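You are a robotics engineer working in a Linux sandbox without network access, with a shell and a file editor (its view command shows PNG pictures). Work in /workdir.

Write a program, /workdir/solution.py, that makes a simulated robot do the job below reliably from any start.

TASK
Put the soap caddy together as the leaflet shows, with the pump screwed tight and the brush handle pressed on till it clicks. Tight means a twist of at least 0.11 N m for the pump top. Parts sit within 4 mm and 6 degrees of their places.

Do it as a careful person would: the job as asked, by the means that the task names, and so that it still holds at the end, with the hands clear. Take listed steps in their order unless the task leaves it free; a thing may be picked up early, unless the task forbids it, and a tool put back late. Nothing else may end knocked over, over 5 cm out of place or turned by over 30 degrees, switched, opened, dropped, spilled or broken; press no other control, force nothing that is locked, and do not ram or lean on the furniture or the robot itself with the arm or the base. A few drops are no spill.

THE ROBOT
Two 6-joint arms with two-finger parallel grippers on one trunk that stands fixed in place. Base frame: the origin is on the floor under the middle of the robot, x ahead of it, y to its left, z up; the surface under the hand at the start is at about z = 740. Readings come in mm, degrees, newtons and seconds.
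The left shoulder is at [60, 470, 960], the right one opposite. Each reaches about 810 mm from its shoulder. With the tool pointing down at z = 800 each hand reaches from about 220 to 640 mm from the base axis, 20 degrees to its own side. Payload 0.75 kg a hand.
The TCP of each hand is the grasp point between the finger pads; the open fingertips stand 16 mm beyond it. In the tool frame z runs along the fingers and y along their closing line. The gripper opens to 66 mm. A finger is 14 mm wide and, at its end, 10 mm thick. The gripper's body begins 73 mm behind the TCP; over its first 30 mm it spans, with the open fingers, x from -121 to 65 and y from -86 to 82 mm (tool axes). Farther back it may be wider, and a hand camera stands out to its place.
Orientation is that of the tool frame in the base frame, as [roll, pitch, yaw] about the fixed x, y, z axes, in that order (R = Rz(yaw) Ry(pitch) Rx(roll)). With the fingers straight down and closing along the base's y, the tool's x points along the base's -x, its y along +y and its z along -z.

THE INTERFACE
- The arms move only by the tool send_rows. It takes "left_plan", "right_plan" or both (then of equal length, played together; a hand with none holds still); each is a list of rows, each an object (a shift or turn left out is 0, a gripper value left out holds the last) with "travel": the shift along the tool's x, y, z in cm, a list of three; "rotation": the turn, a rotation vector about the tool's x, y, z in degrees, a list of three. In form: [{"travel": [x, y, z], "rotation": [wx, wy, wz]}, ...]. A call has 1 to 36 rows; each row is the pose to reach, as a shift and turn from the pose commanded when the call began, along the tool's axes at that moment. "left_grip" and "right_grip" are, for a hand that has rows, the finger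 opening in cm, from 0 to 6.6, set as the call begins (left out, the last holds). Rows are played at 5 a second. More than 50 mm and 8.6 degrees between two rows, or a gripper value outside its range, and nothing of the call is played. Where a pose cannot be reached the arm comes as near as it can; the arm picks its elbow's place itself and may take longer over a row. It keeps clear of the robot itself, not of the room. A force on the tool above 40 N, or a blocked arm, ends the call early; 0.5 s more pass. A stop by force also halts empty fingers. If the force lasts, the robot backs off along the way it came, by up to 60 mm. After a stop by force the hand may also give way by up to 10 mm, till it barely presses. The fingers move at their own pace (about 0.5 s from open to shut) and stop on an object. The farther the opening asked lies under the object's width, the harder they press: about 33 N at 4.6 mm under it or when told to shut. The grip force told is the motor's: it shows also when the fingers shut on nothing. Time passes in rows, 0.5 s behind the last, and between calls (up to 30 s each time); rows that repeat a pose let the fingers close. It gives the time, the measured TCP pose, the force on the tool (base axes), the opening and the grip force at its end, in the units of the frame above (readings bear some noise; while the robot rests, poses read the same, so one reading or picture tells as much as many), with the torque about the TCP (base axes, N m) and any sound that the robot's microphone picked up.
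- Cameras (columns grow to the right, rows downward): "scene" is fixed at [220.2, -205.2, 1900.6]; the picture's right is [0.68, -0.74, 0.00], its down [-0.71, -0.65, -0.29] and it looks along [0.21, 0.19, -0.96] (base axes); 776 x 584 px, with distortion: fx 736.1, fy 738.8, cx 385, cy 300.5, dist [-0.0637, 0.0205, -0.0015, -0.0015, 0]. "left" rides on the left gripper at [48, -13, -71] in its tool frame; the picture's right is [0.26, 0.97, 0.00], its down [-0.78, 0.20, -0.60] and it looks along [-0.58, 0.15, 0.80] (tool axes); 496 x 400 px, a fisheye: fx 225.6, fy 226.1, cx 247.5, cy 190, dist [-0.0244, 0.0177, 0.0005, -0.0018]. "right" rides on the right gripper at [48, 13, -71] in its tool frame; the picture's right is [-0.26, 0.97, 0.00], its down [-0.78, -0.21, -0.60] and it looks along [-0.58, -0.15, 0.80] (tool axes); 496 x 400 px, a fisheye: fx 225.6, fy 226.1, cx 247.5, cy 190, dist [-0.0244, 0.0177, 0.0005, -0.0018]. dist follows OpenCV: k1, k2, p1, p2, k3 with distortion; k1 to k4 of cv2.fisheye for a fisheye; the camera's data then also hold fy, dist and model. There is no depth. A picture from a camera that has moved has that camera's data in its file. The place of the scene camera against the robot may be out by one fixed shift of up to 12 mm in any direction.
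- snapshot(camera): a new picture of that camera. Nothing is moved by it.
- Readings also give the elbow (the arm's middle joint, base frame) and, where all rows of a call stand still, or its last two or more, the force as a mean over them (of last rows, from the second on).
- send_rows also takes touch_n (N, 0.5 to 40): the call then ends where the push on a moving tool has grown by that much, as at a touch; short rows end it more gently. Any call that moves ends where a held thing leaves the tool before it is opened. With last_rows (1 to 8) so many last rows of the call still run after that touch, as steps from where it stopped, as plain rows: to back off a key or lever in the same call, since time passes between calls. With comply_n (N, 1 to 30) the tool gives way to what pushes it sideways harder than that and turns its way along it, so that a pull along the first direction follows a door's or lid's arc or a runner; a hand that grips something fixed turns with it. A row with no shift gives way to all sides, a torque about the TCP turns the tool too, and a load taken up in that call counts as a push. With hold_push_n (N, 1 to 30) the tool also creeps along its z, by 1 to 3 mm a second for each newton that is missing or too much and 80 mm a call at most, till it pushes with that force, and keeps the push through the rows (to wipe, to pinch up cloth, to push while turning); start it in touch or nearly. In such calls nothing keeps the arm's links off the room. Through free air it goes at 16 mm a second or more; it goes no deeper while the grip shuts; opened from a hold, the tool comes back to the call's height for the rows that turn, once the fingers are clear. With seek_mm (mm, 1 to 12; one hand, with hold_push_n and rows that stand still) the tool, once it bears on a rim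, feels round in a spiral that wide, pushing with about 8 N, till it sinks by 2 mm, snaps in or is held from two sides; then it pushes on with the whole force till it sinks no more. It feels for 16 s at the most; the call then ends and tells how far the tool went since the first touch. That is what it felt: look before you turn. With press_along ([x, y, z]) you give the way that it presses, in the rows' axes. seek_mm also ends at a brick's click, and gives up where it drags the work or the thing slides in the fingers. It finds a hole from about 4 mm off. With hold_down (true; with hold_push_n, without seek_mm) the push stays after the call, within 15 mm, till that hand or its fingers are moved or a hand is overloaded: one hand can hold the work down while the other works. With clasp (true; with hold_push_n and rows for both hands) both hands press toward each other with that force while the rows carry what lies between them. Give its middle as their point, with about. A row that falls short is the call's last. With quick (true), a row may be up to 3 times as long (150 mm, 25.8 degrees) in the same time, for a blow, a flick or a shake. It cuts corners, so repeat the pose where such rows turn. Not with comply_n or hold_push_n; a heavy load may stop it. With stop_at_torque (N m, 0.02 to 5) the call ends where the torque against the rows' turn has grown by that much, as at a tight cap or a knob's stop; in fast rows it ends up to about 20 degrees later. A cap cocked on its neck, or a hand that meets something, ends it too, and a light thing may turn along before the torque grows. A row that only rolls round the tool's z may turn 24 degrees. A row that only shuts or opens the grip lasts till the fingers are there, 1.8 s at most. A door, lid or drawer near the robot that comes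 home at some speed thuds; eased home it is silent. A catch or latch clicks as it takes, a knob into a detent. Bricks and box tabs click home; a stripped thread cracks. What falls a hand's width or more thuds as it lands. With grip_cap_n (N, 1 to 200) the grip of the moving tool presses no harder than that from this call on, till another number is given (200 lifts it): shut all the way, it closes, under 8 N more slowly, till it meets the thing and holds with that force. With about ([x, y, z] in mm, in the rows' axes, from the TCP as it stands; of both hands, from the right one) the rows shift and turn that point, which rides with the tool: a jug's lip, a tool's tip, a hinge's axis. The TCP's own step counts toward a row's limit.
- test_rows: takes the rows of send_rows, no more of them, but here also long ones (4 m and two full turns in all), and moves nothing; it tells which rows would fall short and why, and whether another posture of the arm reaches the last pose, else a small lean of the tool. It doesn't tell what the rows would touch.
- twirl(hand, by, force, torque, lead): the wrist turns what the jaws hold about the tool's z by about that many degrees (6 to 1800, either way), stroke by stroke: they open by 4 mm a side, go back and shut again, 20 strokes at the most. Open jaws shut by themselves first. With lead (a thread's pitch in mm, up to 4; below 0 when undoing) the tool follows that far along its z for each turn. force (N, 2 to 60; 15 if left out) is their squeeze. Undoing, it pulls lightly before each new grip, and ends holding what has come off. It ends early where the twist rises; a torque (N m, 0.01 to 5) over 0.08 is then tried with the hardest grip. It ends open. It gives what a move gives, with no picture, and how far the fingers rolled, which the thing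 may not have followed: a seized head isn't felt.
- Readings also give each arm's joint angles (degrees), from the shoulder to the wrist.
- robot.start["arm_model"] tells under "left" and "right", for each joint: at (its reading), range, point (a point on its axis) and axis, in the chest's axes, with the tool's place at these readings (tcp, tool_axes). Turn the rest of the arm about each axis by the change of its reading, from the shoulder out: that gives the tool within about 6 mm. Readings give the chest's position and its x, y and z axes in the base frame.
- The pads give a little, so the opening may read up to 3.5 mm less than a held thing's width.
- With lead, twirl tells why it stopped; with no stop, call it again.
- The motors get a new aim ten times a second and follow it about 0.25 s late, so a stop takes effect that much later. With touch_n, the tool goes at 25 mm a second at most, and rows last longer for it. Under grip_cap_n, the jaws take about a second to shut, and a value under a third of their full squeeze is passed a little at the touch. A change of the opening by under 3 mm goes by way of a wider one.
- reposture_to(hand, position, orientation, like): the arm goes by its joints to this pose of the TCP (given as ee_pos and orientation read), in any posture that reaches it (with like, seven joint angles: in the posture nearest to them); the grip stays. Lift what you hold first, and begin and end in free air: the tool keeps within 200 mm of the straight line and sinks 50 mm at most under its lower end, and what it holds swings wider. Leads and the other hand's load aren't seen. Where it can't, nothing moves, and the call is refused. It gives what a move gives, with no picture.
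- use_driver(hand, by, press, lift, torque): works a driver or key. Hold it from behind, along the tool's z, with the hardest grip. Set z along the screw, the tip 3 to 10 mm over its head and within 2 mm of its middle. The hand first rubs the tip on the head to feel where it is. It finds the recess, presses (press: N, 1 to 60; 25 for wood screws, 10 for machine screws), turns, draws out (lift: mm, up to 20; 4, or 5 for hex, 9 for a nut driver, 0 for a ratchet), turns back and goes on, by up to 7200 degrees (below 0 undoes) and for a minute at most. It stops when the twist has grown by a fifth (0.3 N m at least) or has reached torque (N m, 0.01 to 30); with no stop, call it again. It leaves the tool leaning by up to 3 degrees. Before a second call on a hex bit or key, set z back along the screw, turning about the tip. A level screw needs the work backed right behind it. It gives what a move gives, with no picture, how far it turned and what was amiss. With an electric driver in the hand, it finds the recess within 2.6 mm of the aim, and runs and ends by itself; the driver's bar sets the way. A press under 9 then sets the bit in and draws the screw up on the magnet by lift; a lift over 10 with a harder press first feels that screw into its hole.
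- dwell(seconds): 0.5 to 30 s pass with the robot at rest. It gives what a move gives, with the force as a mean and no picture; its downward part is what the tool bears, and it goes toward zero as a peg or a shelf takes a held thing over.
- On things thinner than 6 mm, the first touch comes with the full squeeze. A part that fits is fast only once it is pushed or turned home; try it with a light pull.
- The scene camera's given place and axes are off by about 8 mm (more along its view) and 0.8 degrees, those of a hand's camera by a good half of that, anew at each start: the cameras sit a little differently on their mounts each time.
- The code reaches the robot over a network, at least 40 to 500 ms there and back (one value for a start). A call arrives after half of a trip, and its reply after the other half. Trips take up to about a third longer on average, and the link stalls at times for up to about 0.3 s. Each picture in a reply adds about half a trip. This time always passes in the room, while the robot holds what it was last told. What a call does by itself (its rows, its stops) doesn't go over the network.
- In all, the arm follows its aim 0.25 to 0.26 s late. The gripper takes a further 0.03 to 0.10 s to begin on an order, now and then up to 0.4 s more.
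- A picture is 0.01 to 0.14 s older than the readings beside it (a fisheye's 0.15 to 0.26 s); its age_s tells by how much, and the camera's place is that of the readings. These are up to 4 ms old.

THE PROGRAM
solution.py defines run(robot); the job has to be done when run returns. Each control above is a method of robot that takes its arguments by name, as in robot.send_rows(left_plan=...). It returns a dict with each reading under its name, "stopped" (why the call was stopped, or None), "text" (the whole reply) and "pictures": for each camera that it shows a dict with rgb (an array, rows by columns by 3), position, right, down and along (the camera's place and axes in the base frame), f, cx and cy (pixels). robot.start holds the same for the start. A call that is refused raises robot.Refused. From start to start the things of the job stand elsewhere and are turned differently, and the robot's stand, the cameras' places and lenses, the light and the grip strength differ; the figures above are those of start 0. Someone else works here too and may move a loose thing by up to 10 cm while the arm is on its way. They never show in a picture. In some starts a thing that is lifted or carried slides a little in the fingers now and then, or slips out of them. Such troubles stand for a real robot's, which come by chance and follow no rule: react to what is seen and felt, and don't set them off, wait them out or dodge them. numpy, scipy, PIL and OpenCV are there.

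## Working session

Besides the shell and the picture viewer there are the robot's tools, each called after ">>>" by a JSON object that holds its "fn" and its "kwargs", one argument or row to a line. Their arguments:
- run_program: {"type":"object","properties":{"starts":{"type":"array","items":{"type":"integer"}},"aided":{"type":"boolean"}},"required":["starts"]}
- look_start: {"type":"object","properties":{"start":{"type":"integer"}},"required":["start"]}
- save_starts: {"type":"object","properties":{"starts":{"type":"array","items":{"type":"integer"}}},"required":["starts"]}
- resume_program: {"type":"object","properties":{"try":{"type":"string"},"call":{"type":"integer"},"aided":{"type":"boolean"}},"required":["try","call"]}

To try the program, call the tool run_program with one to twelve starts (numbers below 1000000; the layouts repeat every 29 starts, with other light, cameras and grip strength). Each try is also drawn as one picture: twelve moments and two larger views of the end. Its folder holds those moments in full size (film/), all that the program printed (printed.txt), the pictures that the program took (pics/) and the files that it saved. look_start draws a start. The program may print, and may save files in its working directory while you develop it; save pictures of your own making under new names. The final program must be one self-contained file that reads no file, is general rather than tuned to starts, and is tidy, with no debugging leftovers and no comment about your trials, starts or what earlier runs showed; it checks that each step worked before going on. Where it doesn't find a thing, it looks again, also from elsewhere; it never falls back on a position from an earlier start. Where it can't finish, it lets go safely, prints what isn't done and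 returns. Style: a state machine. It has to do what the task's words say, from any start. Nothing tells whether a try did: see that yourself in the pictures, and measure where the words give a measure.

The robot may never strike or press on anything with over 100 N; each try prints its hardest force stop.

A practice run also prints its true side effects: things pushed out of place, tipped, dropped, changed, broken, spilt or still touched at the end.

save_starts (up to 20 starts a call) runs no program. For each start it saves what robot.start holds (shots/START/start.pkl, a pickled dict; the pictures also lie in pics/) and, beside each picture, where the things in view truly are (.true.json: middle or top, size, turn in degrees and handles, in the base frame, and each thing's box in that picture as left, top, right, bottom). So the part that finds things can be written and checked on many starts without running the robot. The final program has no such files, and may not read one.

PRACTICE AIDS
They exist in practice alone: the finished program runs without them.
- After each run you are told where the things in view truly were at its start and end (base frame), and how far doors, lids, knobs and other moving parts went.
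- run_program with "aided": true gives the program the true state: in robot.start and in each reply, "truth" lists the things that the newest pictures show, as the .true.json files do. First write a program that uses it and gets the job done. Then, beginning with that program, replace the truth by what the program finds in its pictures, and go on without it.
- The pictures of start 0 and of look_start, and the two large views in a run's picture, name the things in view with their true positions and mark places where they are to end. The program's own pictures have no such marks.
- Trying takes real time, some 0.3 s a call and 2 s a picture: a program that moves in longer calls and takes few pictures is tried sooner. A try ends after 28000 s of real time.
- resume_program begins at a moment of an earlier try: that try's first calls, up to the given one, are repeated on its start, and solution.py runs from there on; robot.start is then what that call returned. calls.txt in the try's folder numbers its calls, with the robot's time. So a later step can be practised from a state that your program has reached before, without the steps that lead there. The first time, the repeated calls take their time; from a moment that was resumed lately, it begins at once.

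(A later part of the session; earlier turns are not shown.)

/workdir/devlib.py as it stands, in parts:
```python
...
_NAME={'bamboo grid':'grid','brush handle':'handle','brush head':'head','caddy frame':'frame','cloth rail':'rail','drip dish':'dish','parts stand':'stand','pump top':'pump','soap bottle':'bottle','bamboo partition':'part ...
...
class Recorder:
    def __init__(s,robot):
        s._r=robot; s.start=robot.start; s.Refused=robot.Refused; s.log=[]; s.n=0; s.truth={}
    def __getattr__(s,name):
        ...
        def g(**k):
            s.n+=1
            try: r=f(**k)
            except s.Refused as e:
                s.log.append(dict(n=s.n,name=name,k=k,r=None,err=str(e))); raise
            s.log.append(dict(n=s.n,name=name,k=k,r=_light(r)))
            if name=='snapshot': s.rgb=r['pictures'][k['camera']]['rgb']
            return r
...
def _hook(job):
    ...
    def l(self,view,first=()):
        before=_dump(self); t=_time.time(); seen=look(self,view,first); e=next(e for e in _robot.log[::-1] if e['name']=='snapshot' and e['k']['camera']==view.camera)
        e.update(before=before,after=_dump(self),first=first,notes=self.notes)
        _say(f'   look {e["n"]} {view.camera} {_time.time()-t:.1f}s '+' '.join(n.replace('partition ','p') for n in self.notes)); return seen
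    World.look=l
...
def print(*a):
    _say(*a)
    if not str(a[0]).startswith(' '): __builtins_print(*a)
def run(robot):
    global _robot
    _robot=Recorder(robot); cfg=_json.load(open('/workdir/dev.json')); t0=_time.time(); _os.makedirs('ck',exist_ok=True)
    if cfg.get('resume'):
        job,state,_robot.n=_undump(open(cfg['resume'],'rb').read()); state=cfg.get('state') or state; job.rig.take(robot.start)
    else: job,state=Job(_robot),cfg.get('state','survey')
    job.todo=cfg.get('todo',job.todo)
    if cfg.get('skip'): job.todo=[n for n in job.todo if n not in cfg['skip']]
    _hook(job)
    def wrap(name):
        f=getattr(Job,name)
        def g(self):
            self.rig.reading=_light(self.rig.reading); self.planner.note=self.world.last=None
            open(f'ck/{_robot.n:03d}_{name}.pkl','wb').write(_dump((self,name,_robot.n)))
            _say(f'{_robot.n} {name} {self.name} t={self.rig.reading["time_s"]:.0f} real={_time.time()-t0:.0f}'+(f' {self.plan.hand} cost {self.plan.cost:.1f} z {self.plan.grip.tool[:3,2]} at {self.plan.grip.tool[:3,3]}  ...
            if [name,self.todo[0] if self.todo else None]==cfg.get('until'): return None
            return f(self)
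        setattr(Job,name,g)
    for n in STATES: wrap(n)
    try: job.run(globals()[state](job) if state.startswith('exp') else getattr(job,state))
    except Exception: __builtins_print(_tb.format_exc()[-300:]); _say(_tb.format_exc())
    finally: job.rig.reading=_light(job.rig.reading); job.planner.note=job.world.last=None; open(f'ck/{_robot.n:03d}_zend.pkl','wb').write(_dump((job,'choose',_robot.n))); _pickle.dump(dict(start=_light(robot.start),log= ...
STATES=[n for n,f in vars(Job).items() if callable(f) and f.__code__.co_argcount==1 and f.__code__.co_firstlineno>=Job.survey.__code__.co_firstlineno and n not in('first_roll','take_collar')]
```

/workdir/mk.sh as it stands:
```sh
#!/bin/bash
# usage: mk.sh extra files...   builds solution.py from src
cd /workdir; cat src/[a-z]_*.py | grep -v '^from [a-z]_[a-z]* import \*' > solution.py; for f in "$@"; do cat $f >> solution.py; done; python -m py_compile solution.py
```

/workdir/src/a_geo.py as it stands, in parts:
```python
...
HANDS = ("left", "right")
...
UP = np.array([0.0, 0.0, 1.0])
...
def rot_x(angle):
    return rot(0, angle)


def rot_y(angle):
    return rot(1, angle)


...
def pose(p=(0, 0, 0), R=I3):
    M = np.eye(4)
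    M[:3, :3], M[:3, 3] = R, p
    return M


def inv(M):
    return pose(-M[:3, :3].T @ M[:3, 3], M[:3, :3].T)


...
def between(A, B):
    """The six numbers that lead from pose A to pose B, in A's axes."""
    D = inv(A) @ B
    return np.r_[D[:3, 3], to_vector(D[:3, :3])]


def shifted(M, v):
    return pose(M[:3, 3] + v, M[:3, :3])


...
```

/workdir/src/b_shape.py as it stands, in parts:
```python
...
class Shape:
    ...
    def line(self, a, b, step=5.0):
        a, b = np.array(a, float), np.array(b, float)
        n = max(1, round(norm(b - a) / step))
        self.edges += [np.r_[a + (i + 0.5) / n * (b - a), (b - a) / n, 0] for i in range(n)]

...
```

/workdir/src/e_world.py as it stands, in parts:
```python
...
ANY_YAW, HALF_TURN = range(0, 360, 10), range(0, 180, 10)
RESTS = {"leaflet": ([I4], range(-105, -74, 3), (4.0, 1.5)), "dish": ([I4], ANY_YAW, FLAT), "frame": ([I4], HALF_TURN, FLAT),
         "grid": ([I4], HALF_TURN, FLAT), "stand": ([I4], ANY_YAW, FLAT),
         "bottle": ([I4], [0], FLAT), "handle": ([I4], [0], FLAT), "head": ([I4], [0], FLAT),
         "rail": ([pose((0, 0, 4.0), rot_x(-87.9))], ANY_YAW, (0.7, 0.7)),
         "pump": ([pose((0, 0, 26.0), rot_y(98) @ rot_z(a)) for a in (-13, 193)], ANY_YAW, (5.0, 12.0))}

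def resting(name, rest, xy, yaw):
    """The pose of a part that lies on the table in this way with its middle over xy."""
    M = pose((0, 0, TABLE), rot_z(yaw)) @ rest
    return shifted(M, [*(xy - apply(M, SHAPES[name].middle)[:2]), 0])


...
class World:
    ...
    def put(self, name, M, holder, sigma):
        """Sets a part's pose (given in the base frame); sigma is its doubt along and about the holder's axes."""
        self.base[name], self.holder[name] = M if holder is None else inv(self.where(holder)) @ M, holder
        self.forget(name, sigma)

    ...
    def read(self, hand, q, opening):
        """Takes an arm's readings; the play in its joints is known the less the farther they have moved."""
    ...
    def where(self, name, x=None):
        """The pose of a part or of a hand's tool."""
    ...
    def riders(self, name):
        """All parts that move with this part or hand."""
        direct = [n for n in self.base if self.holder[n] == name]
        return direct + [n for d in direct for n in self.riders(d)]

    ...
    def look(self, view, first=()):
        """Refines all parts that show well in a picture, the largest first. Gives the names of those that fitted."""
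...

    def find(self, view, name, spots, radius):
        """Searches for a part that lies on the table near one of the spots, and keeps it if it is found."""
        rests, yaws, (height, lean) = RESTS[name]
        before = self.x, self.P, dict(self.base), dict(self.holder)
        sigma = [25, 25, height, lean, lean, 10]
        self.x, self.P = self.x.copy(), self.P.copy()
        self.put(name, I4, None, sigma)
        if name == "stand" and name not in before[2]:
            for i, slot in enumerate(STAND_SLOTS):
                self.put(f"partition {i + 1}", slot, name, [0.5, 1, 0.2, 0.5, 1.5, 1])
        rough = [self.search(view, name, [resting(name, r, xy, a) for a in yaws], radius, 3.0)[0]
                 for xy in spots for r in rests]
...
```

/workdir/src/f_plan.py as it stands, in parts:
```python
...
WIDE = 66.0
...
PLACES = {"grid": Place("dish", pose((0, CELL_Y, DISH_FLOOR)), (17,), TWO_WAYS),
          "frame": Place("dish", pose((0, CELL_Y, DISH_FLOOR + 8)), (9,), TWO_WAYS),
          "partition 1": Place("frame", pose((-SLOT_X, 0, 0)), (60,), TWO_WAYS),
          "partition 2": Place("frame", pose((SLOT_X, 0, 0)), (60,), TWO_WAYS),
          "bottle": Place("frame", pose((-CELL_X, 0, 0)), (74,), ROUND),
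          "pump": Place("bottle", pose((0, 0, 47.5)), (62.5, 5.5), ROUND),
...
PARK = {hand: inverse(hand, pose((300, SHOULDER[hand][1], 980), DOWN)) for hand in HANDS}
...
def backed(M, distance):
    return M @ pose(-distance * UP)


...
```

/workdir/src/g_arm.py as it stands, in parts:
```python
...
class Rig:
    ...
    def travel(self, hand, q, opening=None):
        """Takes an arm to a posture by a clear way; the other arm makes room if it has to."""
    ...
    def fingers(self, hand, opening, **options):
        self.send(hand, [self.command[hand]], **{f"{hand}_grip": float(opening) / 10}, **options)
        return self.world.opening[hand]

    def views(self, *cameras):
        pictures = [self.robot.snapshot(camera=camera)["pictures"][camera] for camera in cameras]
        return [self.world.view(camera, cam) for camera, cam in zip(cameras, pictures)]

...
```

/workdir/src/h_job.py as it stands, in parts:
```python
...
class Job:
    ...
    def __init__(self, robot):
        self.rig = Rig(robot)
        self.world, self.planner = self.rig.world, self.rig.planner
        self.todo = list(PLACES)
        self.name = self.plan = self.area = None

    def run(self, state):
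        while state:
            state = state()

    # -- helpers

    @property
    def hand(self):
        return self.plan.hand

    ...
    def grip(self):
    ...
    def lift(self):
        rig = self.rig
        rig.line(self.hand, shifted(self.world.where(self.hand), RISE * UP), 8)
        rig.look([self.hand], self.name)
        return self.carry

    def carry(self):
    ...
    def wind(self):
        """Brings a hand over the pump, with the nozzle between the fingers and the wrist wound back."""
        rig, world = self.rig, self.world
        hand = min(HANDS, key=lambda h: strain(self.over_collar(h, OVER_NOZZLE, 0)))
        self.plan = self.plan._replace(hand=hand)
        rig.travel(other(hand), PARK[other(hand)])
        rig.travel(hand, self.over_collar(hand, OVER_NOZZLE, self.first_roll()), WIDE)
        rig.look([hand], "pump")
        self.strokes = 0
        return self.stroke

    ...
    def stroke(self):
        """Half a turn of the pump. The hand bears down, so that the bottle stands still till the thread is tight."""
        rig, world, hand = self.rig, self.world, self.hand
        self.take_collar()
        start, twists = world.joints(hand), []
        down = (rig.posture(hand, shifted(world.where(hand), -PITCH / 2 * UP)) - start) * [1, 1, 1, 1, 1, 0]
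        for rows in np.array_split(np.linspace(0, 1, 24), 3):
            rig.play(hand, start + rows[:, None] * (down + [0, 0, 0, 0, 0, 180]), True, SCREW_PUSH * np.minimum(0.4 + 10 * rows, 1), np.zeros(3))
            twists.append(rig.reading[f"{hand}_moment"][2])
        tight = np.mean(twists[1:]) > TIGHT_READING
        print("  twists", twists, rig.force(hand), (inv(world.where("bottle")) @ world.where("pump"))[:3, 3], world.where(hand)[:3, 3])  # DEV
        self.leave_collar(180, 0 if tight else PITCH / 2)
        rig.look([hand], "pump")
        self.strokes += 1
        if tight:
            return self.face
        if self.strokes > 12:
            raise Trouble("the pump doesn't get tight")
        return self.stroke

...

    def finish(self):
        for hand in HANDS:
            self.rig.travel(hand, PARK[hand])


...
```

View /workdir/v/a.png

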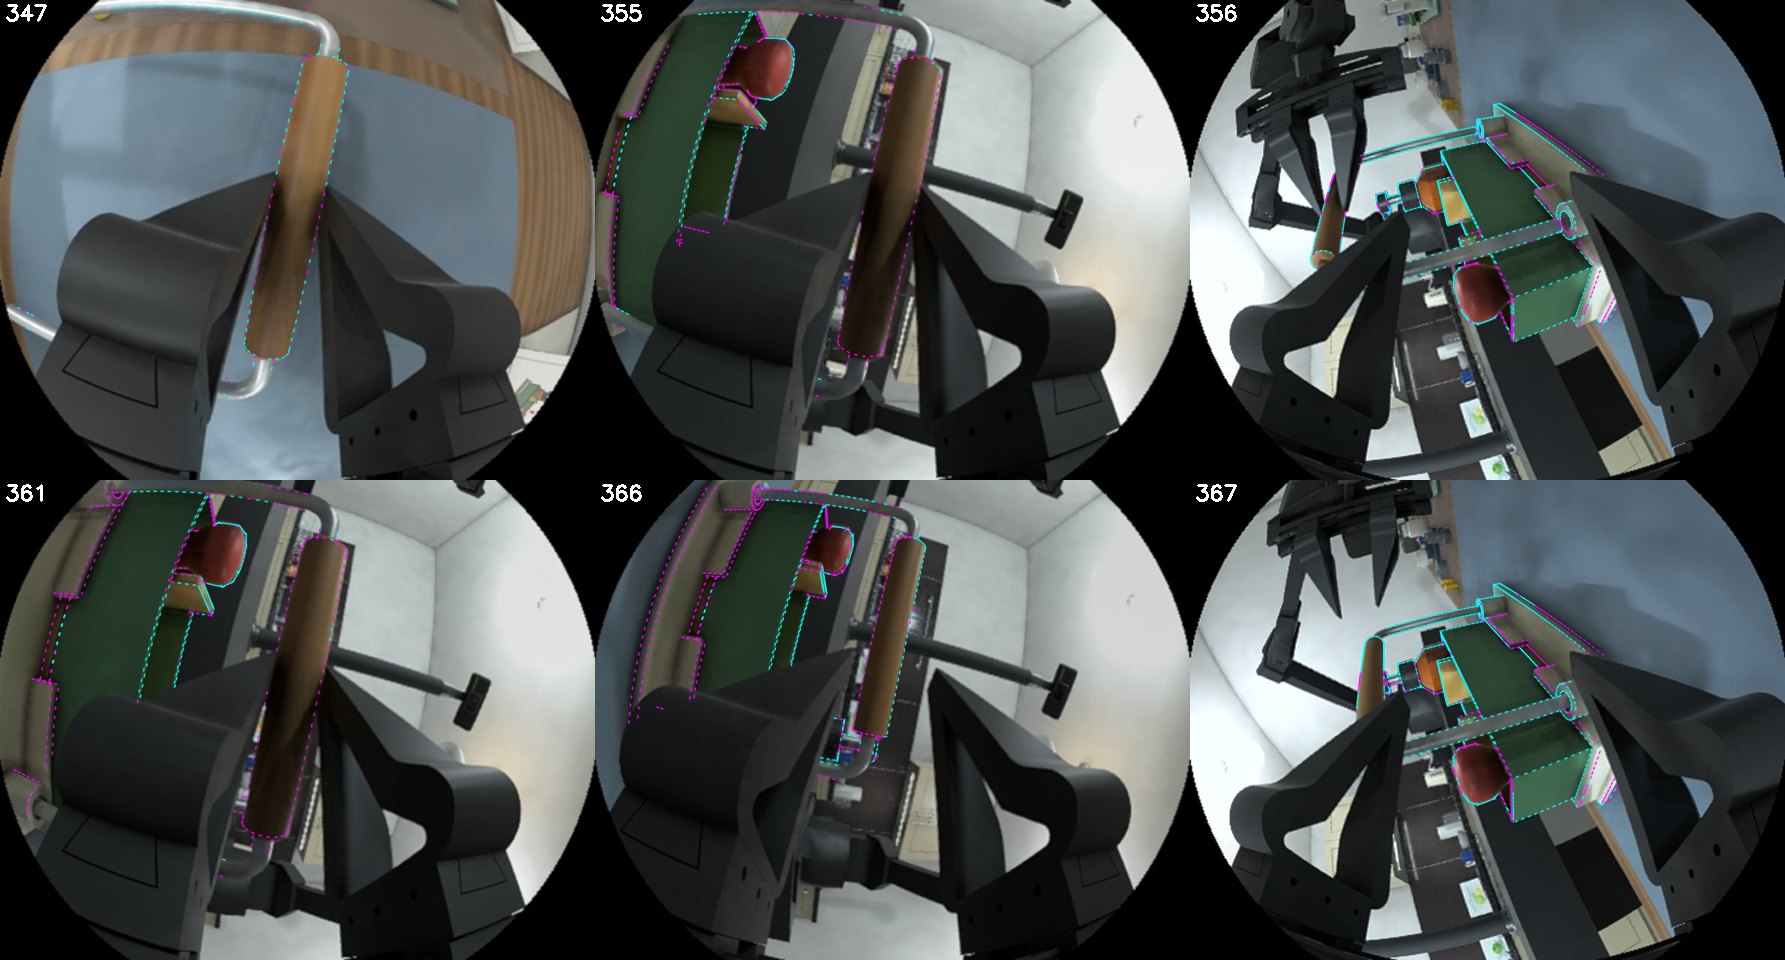

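```bash
cd /workdir && cp -r src src_v1 && python - <<'E'
p='src/e_world.py'; s=open(p).read()
s=s.replace('''def resting(''','''FALLEN = {"frame": [pose((0, 30, 28.9), rot_x(90))], "partition 1": [pose((0, 0, 2.5), rot_y(90))], "bottle": [pose((0, 0, 24.3), rot_x(90))],
          "handle": [pose((0, 0, 13.3), rot_x(80))], "head": [pose((0, 0, 20.3), rot_x(81))]}
FALLEN["partition 2"] = FALLEN["partition 1"]


def resting(''',1)
s=s.replace('''    def find(self, view, name, spots, radius):''','''    def find(self, view, name, spots, radius, fallen=False):''')
s=s.replace("        rests, yaws, (height, lean) = RESTS[name]\n","        rests, yaws, (height, lean) = (FALLEN[name], ANY_YAW, (1, 3)) if fallen else RESTS[name]\n")
open(p,'w').write(s)
p='src/h_job.py'; s=open(p).read()
s=s.replace('''            state = state()
''','''            try:
                state = state()
            except Trouble as trouble:
                print(state.__name__, self.name, str(trouble)[:130])
                self.troubles += 1
                state = self.recover if self.troubles < 8 else None
''')
s=s.replace("        self.todo = list(PLACES)\n","        self.todo, self.troubles = list(PLACES), 0\n")
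s=s.replace('''    def finish(self):''','''    def recover(self):
        rig, world, hand, name = self.rig, self.world, self.hand, self.name
        if world.riders(hand) and abs(world.opening[hand] - self.plan.grip.width) < 3.5:
            rig.line(hand, shifted(world.where(hand), 15 * UP))
            return self.carry
        print("   was at", world.where(name)[:3, 3])  # DEV
        world.put(name, world.where(name), None, [5] * 6)
        rig.fingers(hand, self.plan.grip.opening)
        rig.line(hand, backed(world.where(hand), 30))
        for h in HANDS:
            rig.travel(h, PARK[h], WIDE)
        view, = rig.views("scene")
        print("truth", [(t["centre"], t["size"], t["yaw"]) for t in _robot.log[-1]["r"]["truth"] if _NAME.get(t["name"]) == name.split()[0] and "size" in t])  # DEV
        spot = [world.where(name)[:2, 3]]
        if name in RESTS and world.find(view, name, spot, 150) or name in FALLEN and world.find(view, name, spot, 150, True):
            return self.choose
        print("lost", name)

    def finish(self):''')
s=s.replace('''        rig.look([hand], "pump")
        self.strokes += 1''','''        self.strokes += 1''').replace('''        if tight:
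            return self.face''','''        if tight:
            rig.look([hand], "pump")
            return self.face''')
s=s.replace('''        rig.look([self.hand], self.name)
        return self.carry''','''        rig.look([self.hand], self.name)
        print("  slid", between(inv(self.plan.grip.tool), inv(self.world.where(self.hand)) @ self.world.where(self.name)))  # DEV
        return self.carry''')
open(p,'w').write(s)
s=open('devlib.py').read()
s=s.replace("            try: r=f(**k)\n","            t=_time.time()\n            try: r=f(**k); s.spent[name]=s.spent.get(name,0)+_time.time()-t\n").replace("s.truth={}","s.truth={}; s.spent={}")
s=s.replace("'real',round(_time.time()-t0))","'real',round(_time.time()-t0),{k:round(v) for k,v in _robot.spent.items()},_time.strftime('%X'))")
s=s.replace("        setattr(Job,name,g)","        g.__name__=name; setattr(Job,name,g)")
open('devlib.py','w').write(s)
E
./mk.sh devlib.py; echo '{"until":["wind","pump"]}' > dev.json
```

```text
(no output)
```

>>> {"fn": "run_program", "kwargs": {
  "starts": [7,9,3,12],
  "aided": true
}}

```text
start 7: the program ran to its end; ended at 298 s after 100 calls; force stops 0; side effects: td wall0 is still touched; picture: runs/028_start7/film.png
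truly, at the start (base frame, mm): drip dish middle [392.0, 70.0, 758.0], turned -91.0 degrees; bamboo grid middle [506.0, 60.0, 744.0], turned -88.0 degrees; caddy frame middle [607.0, 241.0, 770.0], turned -81.0 degrees; bamboo partition middle [623.0, -55.0, 785.0], turned -89.0 degrees; bamboo partition middle [624.0, -100.0, 785.0], turned -89.0 degrees; soap bottle middle [323.0, -117.0, 795.0], turned -88.0 degrees; brush head middle [420.0, -116.0, 761.0], turned 30.0 degrees; cloth rail middle [370.0, 329.0, 747.0], turned -92.0 degrees; pump top middle [430.0, -213.0, 756.0], turned -119.0 degrees; brush handle middle [579.0, 39.0, 767.0], turned -21.0 degrees; teal mailer left inner wall middle [363.0, -356.0, 741.0], turned to 0.0 degrees (shut 90.0, open 0.0); teal mailer left wall top middle [363.0, -390.0, 741.0], turned to 0.0 degrees (shut 90.0, open 0.0); teal mailer left outer wall middle [363.0, -425.0, 741.0], turned to -0.0 degrees (shut 90.0, open 0.0); teal mailer left front ear middle [274.0, -434.0, 741.0], turned to -0.0 degrees (shut 90.0, open 0.0); parts stand middle [624.0, -105.0, 781.0], turned -89.0 degrees; teal mailer left back ear middle [452.0, -434.0, 741.0], turned to 0.0 degrees (shut 90.0, open 0.0)
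truly, at the end (base frame, mm): drip dish middle [392.0, 69.0, 758.0], turned -91.0 degrees; bamboo grid middle [379.0, 69.0, 754.0], turned 89.0 degrees; caddy frame middle [377.0, 70.0, 788.0], turned -91.0 degrees; bamboo partition middle [377.0, 118.0, 882.0], turned -91.0 degrees; bamboo partition middle [626.0, -95.0, 785.0], turned -88.0 degrees; soap bottle middle [323.0, -117.0, 795.0], turned -88.0 degrees; brush head middle [420.0, -116.0, 761.0], turned 30.0 degrees; cloth rail middle [370.0, 329.0, 747.0], turned -92.0 degrees; pump top middle [430.0, -213.0, 756.0], turned -119.0 degrees; brush handle middle [579.0, 39.0, 767.0], turned -21.0 degrees; check valve middle [350.0, 467.0, 754.0], turned -90.0 degrees; check valve middle [350.0, 515.0, 754.0], turned -90.0 degrees; parts stand middle [626.0, -100.0, 781.0], turned -88.0 degrees; leaflet middle [792.0, 61.0, 873.0], turned -89.0 degrees; hose nozzle middle [455.0, 560.0, 762.0], turned -90.0 degrees; compression nut middle [360.0, 585.0, 751.0], turned -90.0 degrees
truly, parts that move: teal mailer left inner wall turns from 90 (shut) to 0 (open) degrees: 0 at the start, 0 to 0 on the way, 0 at the end; teal mailer left wall top turns from 90 (shut) to 0 (open) degrees: 0 at the start, 0 to 0 on the way, 0 at the end; teal mailer left outer wall turns from 90 (shut) to 0 (open) degrees: -0 at the start, -0 to -0 on the way, -0 at the end; teal mailer left front ear turns from 90 (shut) to 0 (open) degrees: -0 at the start, -0 to -0 on the way, -0 at the end; teal mailer left back ear turns from 90 (shut) to 0 (open) degrees: 0 at the start, 0 to 0 on the way, 0 at the end; teal mailer front wall turns from 90 (shut) to 0 (open) degrees: 0 at the start, 0 to 0 on the way, 0 at the end; teal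 mailer left lid wing turns from 90 (shut) to 0 (open) degrees: 0 at the start, 0 to 0 on the way, 0 at the end
insert partition 1 the right arm doesn't reach
 = arm_things(hand, q, opening)
  File "solution.py", line 461, in arm_things
    elbow, wrist, M = arm_links(hand, q)
                      ~~~~~~~~~^^^^^^^^^
  File "solution.py", line 136, in arm_links
    base = rot_z(q[0])
                 ~^^^
TypeError: 'NoneType' object is not subscriptable

calls 100 real 389 {'send_rows': 199, 'snapshot': 51} 11:15:44

start 9: the program ran to its end; ended at 516 s after 232 calls; force stops 0; side effects: none; picture: runs/028_start9/film.png
truly, at the start (base frame, mm): drip dish middle [311.0, 68.0, 758.0], turned -88.0 degrees; bamboo grid middle [437.0, 82.0, 744.0], turned -84.0 degrees; caddy frame middle [529.0, 303.0, 770.0], turned -84.0 degrees; bamboo partition middle [565.0, -52.0, 785.0], turned -83.0 degrees; bamboo partition middle [571.0, -97.0, 785.0], turned -83.0 degrees; soap bottle middle [477.0, -131.0, 795.0], turned -91.0 degrees; brush head middle [440.0, -208.0, 761.0], turned -175.0 degrees; cloth rail middle [343.0, 307.0, 747.0], turned -88.0 degrees; pump top middle [386.0, -126.0, 756.0], turned 60.0 degrees; brush handle middle [566.0, 132.0, 767.0], turned 128.0 degrees; parts stand middle [572.0, -102.0, 781.0], turned -83.0 degrees; teal mailer left inner wall middle [313.0, -356.0, 741.0], turned to 0.0 degrees (shut 90.0, open 0.0); teal mailer left wall top middle [313.0, -390.0, 741.0], turned to 0.0 degrees (shut 90.0, open 0.0); teal mailer left outer wall middle [313.0, -425.0, 741.0], turned to -0.0 degrees (shut 90.0, open 0.0); teal mailer left back ear middle [402.0, -434.0, 741.0], turned to 0.0 degrees (shut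 90.0, open 0.0); teal mailer left front ear middle [224.0, -434.0, 741.0], turned to -0.0 degrees (shut 90.0, open 0.0)
truly, at the end (base frame, mm): drip dish middle [311.0, 68.0, 758.0], turned -88.0 degrees; bamboo grid middle [298.0, 69.0, 754.0], turned -88.0 degrees; caddy frame middle [298.0, 67.0, 788.0], turned -88.0 degrees; bamboo partition middle [297.0, 108.0, 795.0], turned -88.0 degrees; bamboo partition middle [300.0, 26.0, 795.0], turned -88.0 degrees; soap bottle middle [294.0, 136.0, 813.0], turned -45.0 degrees; brush head middle [440.0, -208.0, 761.0], turned -175.0 degrees; cloth rail middle [343.0, 307.0, 747.0], turned -88.0 degrees; pump top middle [304.0, 133.0, 856.0], turned 72.0 degrees; brush handle middle [566.0, 132.0, 767.0], turned 128.0 degrees; check valve middle [300.0, 467.0, 754.0], turned -90.0 degrees; hose nozzle middle [405.0, 490.0, 762.0], turned -90.0 degrees; parts stand middle [572.0, -99.0, 781.0], turned -83.0 degrees; check valve middle [300.0, 515.0, 754.0], turned -90.0 degrees; leaflet middle [736.0, 60.0, 873.0], turned -94.0 degrees; hose nozzle middle [405.0, 560.0, 762.0], turned -90.0 degrees
truly, parts that move: teal mailer left inner wall turns from 90 (shut) to 0 (open) degrees: 0 at the start, 0 to 0 on the way, 0 at the end; teal mailer left wall top turns from 90 (shut) to 0 (open) degrees: 0 at the start, 0 to 0 on the way, 0 at the end; teal mailer left outer wall turns from 90 (shut) to 0 (open) degrees: -0 at the start, -0 to -0 on the way, -0 at the end; teal mailer left back ear turns from 90 (shut) to 0 (open) degrees: 0 at the start, 0 to 0 on the way, 0 at the end; teal mailer left front ear turns from 90 (shut) to 0 (open) degrees: -0 at the start, -0 to -0 on the way, -0 at the end; teal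 mailer front wall turns from 90 (shut) to 0 (open) degrees: 0 at the start, 0 to 0 on the way, 0 at the end; teal mailer left lid wing turns from 90 (shut) to 0 (open) degrees: 0 at the start, 0 to 0 on the way, 0 at the end
calls 232 real 669 {'send_rows': 373, 'snapshot': 95} 11:20:25

start 3: the program ran to its end; ended at 294 s after 110 calls; force stops 0; side effects: none; picture: runs/028_start3/film.png
truly, at the start (base frame, mm): drip dish middle [407.0, 53.0, 758.0], turned -92.0 degrees; bamboo grid middle [547.0, 68.0, 744.0], turned -94.0 degrees; caddy frame middle [547.0, 291.0, 770.0], turned 97.0 degrees; bamboo partition middle [628.0, -82.0, 785.0], turned -95.0 degrees; bamboo partition middle [624.0, -127.0, 785.0], turned -95.0 degrees; soap bottle middle [477.0, -118.0, 795.0], turned -9.0 degrees; brush head middle [391.0, -158.0, 761.0], turned -164.0 degrees; cloth rail middle [374.0, 305.0, 747.0], turned -85.0 degrees; pump top middle [662.0, -218.0, 756.0], turned 45.0 degrees; brush handle middle [514.0, -218.0, 767.0], turned -120.0 degrees; teal mailer left inner wall middle [363.0, -356.0, 741.0], turned to 0.0 degrees (shut 90.0, open 0.0); teal mailer left wall top middle [363.0, -390.0, 741.0], turned to 0.0 degrees (shut 90.0, open 0.0); teal mailer left outer wall middle [363.0, -425.0, 741.0], turned to -0.0 degrees (shut 90.0, open 0.0); teal mailer left front ear middle [274.0, -434.0, 741.0], turned to -0.0 degrees (shut 90.0, open 0.0); teal mailer left back ear middle [452.0, -434.0, 741.0], turned to 0.0 degrees (shut 90.0, open 0.0); parts stand middle [624.0, -132.0, 781.0], turned -95.0 degrees
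truly, at the end (base frame, mm): drip dish middle [407.0, 53.0, 758.0], turned -92.0 degrees; bamboo grid middle [393.0, 53.0, 754.0], turned -92.0 degrees; caddy frame middle [422.0, 78.0, 803.0], turned 89.0 degrees; bamboo partition middle [628.0, -82.0, 785.0], turned -95.0 degrees; bamboo partition middle [624.0, -127.0, 785.0], turned -95.0 degrees; soap bottle middle [477.0, -118.0, 795.0], turned -9.0 degrees; brush head middle [391.0, -158.0, 761.0], turned -164.0 degrees; cloth rail middle [374.0, 305.0, 747.0], turned -85.0 degrees; pump top middle [662.0, -218.0, 756.0], turned 45.0 degrees; brush handle middle [514.0, -218.0, 767.0], turned -120.0 degrees; teal mailer left front ear middle [274.0, -434.0, 741.0], turned to -0.0 degrees (shut 90.0, open 0.0); teal mailer left outer wall middle [363.0, -425.0, 741.0], turned to -0.0 degrees (shut 90.0, open 0.0); teal mailer front wall middle [273.0, -550.0, 741.0], turned to 0.0 degrees (shut 90.0, open 0.0); teal mailer left wall top middle [363.0, -390.0, 741.0], turned to 0.0 degrees (shut 90.0, open 0.0); teal mailer middle [363.0, -550.0, 741.0], turned -90.0 degrees; teal mailer left inner wall middle [363.0, -356.0, 741.0], turned to 0.0 degrees (shut 90.0, open 0.0)
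truly, parts that move: teal mailer left inner wall turns from 90 (shut) to 0 (open) degrees: 0 at the start, 0 to 0 on the way, 0 at the end; teal mailer left wall top turns from 90 (shut) to 0 (open) degrees: 0 at the start, 0 to 0 on the way, 0 at the end; teal mailer left outer wall turns from 90 (shut) to 0 (open) degrees: -0 at the start, -0 to -0 on the way, -0 at the end; teal mailer left front ear turns from 90 (shut) to 0 (open) degrees: -0 at the start, -0 to -0 on the way, -0 at the end; teal mailer left back ear turns from 90 (shut) to 0 (open) degrees: 0 at the start, 0 to 0 on the way, 0 at the end; teal mailer front wall turns from 90 (shut) to 0 (open) degrees: 0 at the start, 0 to 0 on the way, 0 at the end
carry frame the left arm stopped: stopped in row 14 (left hand): the held thing left the tool; the commanded pose is now the measured one
truth [([422.0, 78.0, 803.0], [200.0, 58.0, 60.0], 89.0)]
approach frame the frame isn't where it was
truth [([422.0, 78.0, 803.0], [200.0, 58.0, 60.0], 89.0)]
approach frame the frame isn't where it was
truth [([422.0, 78.0, 803.0], [200.0, 58.0, 60.0], 89.0)]
approach frame the frame isn't where it was
truth [([422.0, 78.0, 803.0], [200.0, 58.0, 60.0], 89.0)]
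approach frame the frame isn't where it was
truth [([422.0, 78.0, 803.0], [200.0, 58.0, 60.0], 89.0)]
approach frame the frame isn't where it was
truth [([422.0, 78.0, 803.0], [200.0, 58.0, 60.0], 89.0)]
approach frame the frame isn't where it was
truth [([422.0, 78.0, 803.0], [200.0, 58.0, 60.0], 89.0)]
approach frame the frame isn't where it was
calls 110 real 370 {'send_rows': 189, 'snapshot': 45} 11:15:28

start 12: the program ran to its end; ended at 521 s after 229 calls; force stops 0; side effects: none; picture: runs/028_start12/film.png
truly, at the start (base frame, mm): drip dish middle [418.0, 59.0, 758.0], turned -91.0 degrees; bamboo grid middle [600.0, -13.0, 744.0], turned -158.0 degrees; caddy frame middle [624.0, 253.0, 770.0], turned -51.0 degrees; bamboo partition middle [653.0, -153.0, 785.0], turned -109.0 degrees; bamboo partition middle [638.0, -196.0, 785.0], turned -109.0 degrees; soap bottle middle [353.0, -122.0, 795.0], turned 15.0 degrees; brush head middle [383.0, -256.0, 761.0], turned -140.0 degrees; cloth rail middle [443.0, 277.0, 747.0], turned -91.0 degrees; pump top middle [467.0, -277.0, 756.0], turned -131.0 degrees; brush handle middle [492.0, -170.0, 767.0], turned -104.0 degrees; teal mailer left inner wall middle [413.0, -406.0, 741.0], turned to 0.0 degrees (shut 90.0, open 0.0); check valve middle [400.0, 417.0, 754.0], turned -90.0 degrees; teal mailer left wall top middle [413.0, -440.0, 741.0], turned to 0.0 degrees (shut 90.0, open 0.0)
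truly, at the end (base frame, mm): drip dish middle [418.0, 60.0, 758.0], turned -91.0 degrees; bamboo grid middle [405.0, 60.0, 754.0], turned -91.0 degrees; caddy frame middle [404.0, 60.0, 788.0], turned -91.0 degrees; bamboo partition middle [402.0, 19.0, 795.0], turned -91.0 degrees; bamboo partition middle [405.0, 101.0, 795.0], turned -91.0 degrees; soap bottle middle [405.0, 132.0, 813.0], turned 148.0 degrees; brush head middle [383.0, -256.0, 761.0], turned -140.0 degrees; cloth rail middle [443.0, 277.0, 747.0], turned -91.0 degrees; pump top middle [415.0, 129.0, 856.0], turned 73.0 degrees; brush handle middle [492.0, -170.0, 767.0], turned -104.0 degrees; check valve middle [400.0, 417.0, 754.0], turned -90.0 degrees; hose nozzle middle [505.0, 440.0, 762.0], turned -90.0 degrees; check valve middle [400.0, 465.0, 754.0], turned -90.0 degrees; parts stand middle [638.0, -198.0, 781.0], turned -109.0 degrees; leaflet middle [839.0, 45.0, 873.0], turned -90.0 degrees; hose nozzle middle [505.0, 510.0, 762.0], turned -90.0 degrees
truly, parts that move: teal mailer left inner wall turns from 90 (shut) to 0 (open) degrees: 0 at the start, 0 to 0 on the way, 0 at the end; teal mailer left wall top turns from 90 (shut) to 0 (open) degrees: 0 at the start, 0 to 0 on the way, 0 at the end; teal mailer left front ear turns from 90 (shut) to 0 (open) degrees: -0 at the start, -0 to -0 on the way, -0 at the end; teal mailer left outer wall turns from 90 (shut) to 0 (open) degrees: -0 at the start, -0 to -0 on the way, -0 at the end; teal mailer front wall turns from 90 (shut) to 0 (open) degrees: 0 at the start, 0 to 0 on the way, 0 at the end; teal mailer left lid wing turns from 90 (shut) to 0 (open) degrees: 0 at the start, 0 to 0 on the way, 0 at the end; teal mailer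 left back ear turns from 90 (shut) to 0 (open) degrees: 0 at the start, 0 to 0 on the way, 0 at the end
calls 229 real 653 {'send_rows': 366, 'snapshot': 93} 11:20:11
```

```bash
cd /workdir && ls && wc -l src/*.py devlib.py && cat mk.sh dev.json
```

```text
__pycache__
ba.py
ba0.pkl
ba1.pkl
ba2.pkl
ba2.py
ba3.pkl
ba3.py
ba4.pkl
bav.py
cpix.pkl
cstat.pkl
cstat.py
dev.json
devlib.py
dump.py
dv.py
e1.py
e2.py
e3.py
exp1.py
exp2.py
exp3.py
exp4.py
explib.py
fing.pkl
fing.py
fing2.py
geo.py
jc.py
kin.py
ks.py
mdl.py
mk.sh
mont.py
ov.py
parts0.py
pics
rd.py
runs
shots
show.py
solution.py
src
src_v1
start0
t.py
t1.py
t10.py
t11.py
t12.py
t2.py
t3.py
t4.py
t5.py
t6.py
t7.py
t8.py
t9.py
tp.py
tp2.py
tp3.py
v
  172 src/a_geo.py
  245 src/b_shape.py
   48 src/c_hand.py
  183 src/d_view.py
  318 src/e_world.py
  350 src/f_plan.py
  196 src/g_arm.py
  308 src/h_job.py
   67 devlib.py
 1887 total
#!/bin/bash
# usage: mk.sh extra files...   builds solution.py from src
cd /workdir; cat src/[a-z]_*.py | grep -v '^from [a-z]_[a-z]* import \*' > solution.py; for f in "$@"; do cat $f >> solution.py; done; python -m py_compile solution.py
{"until":["wind","pump"]}
```

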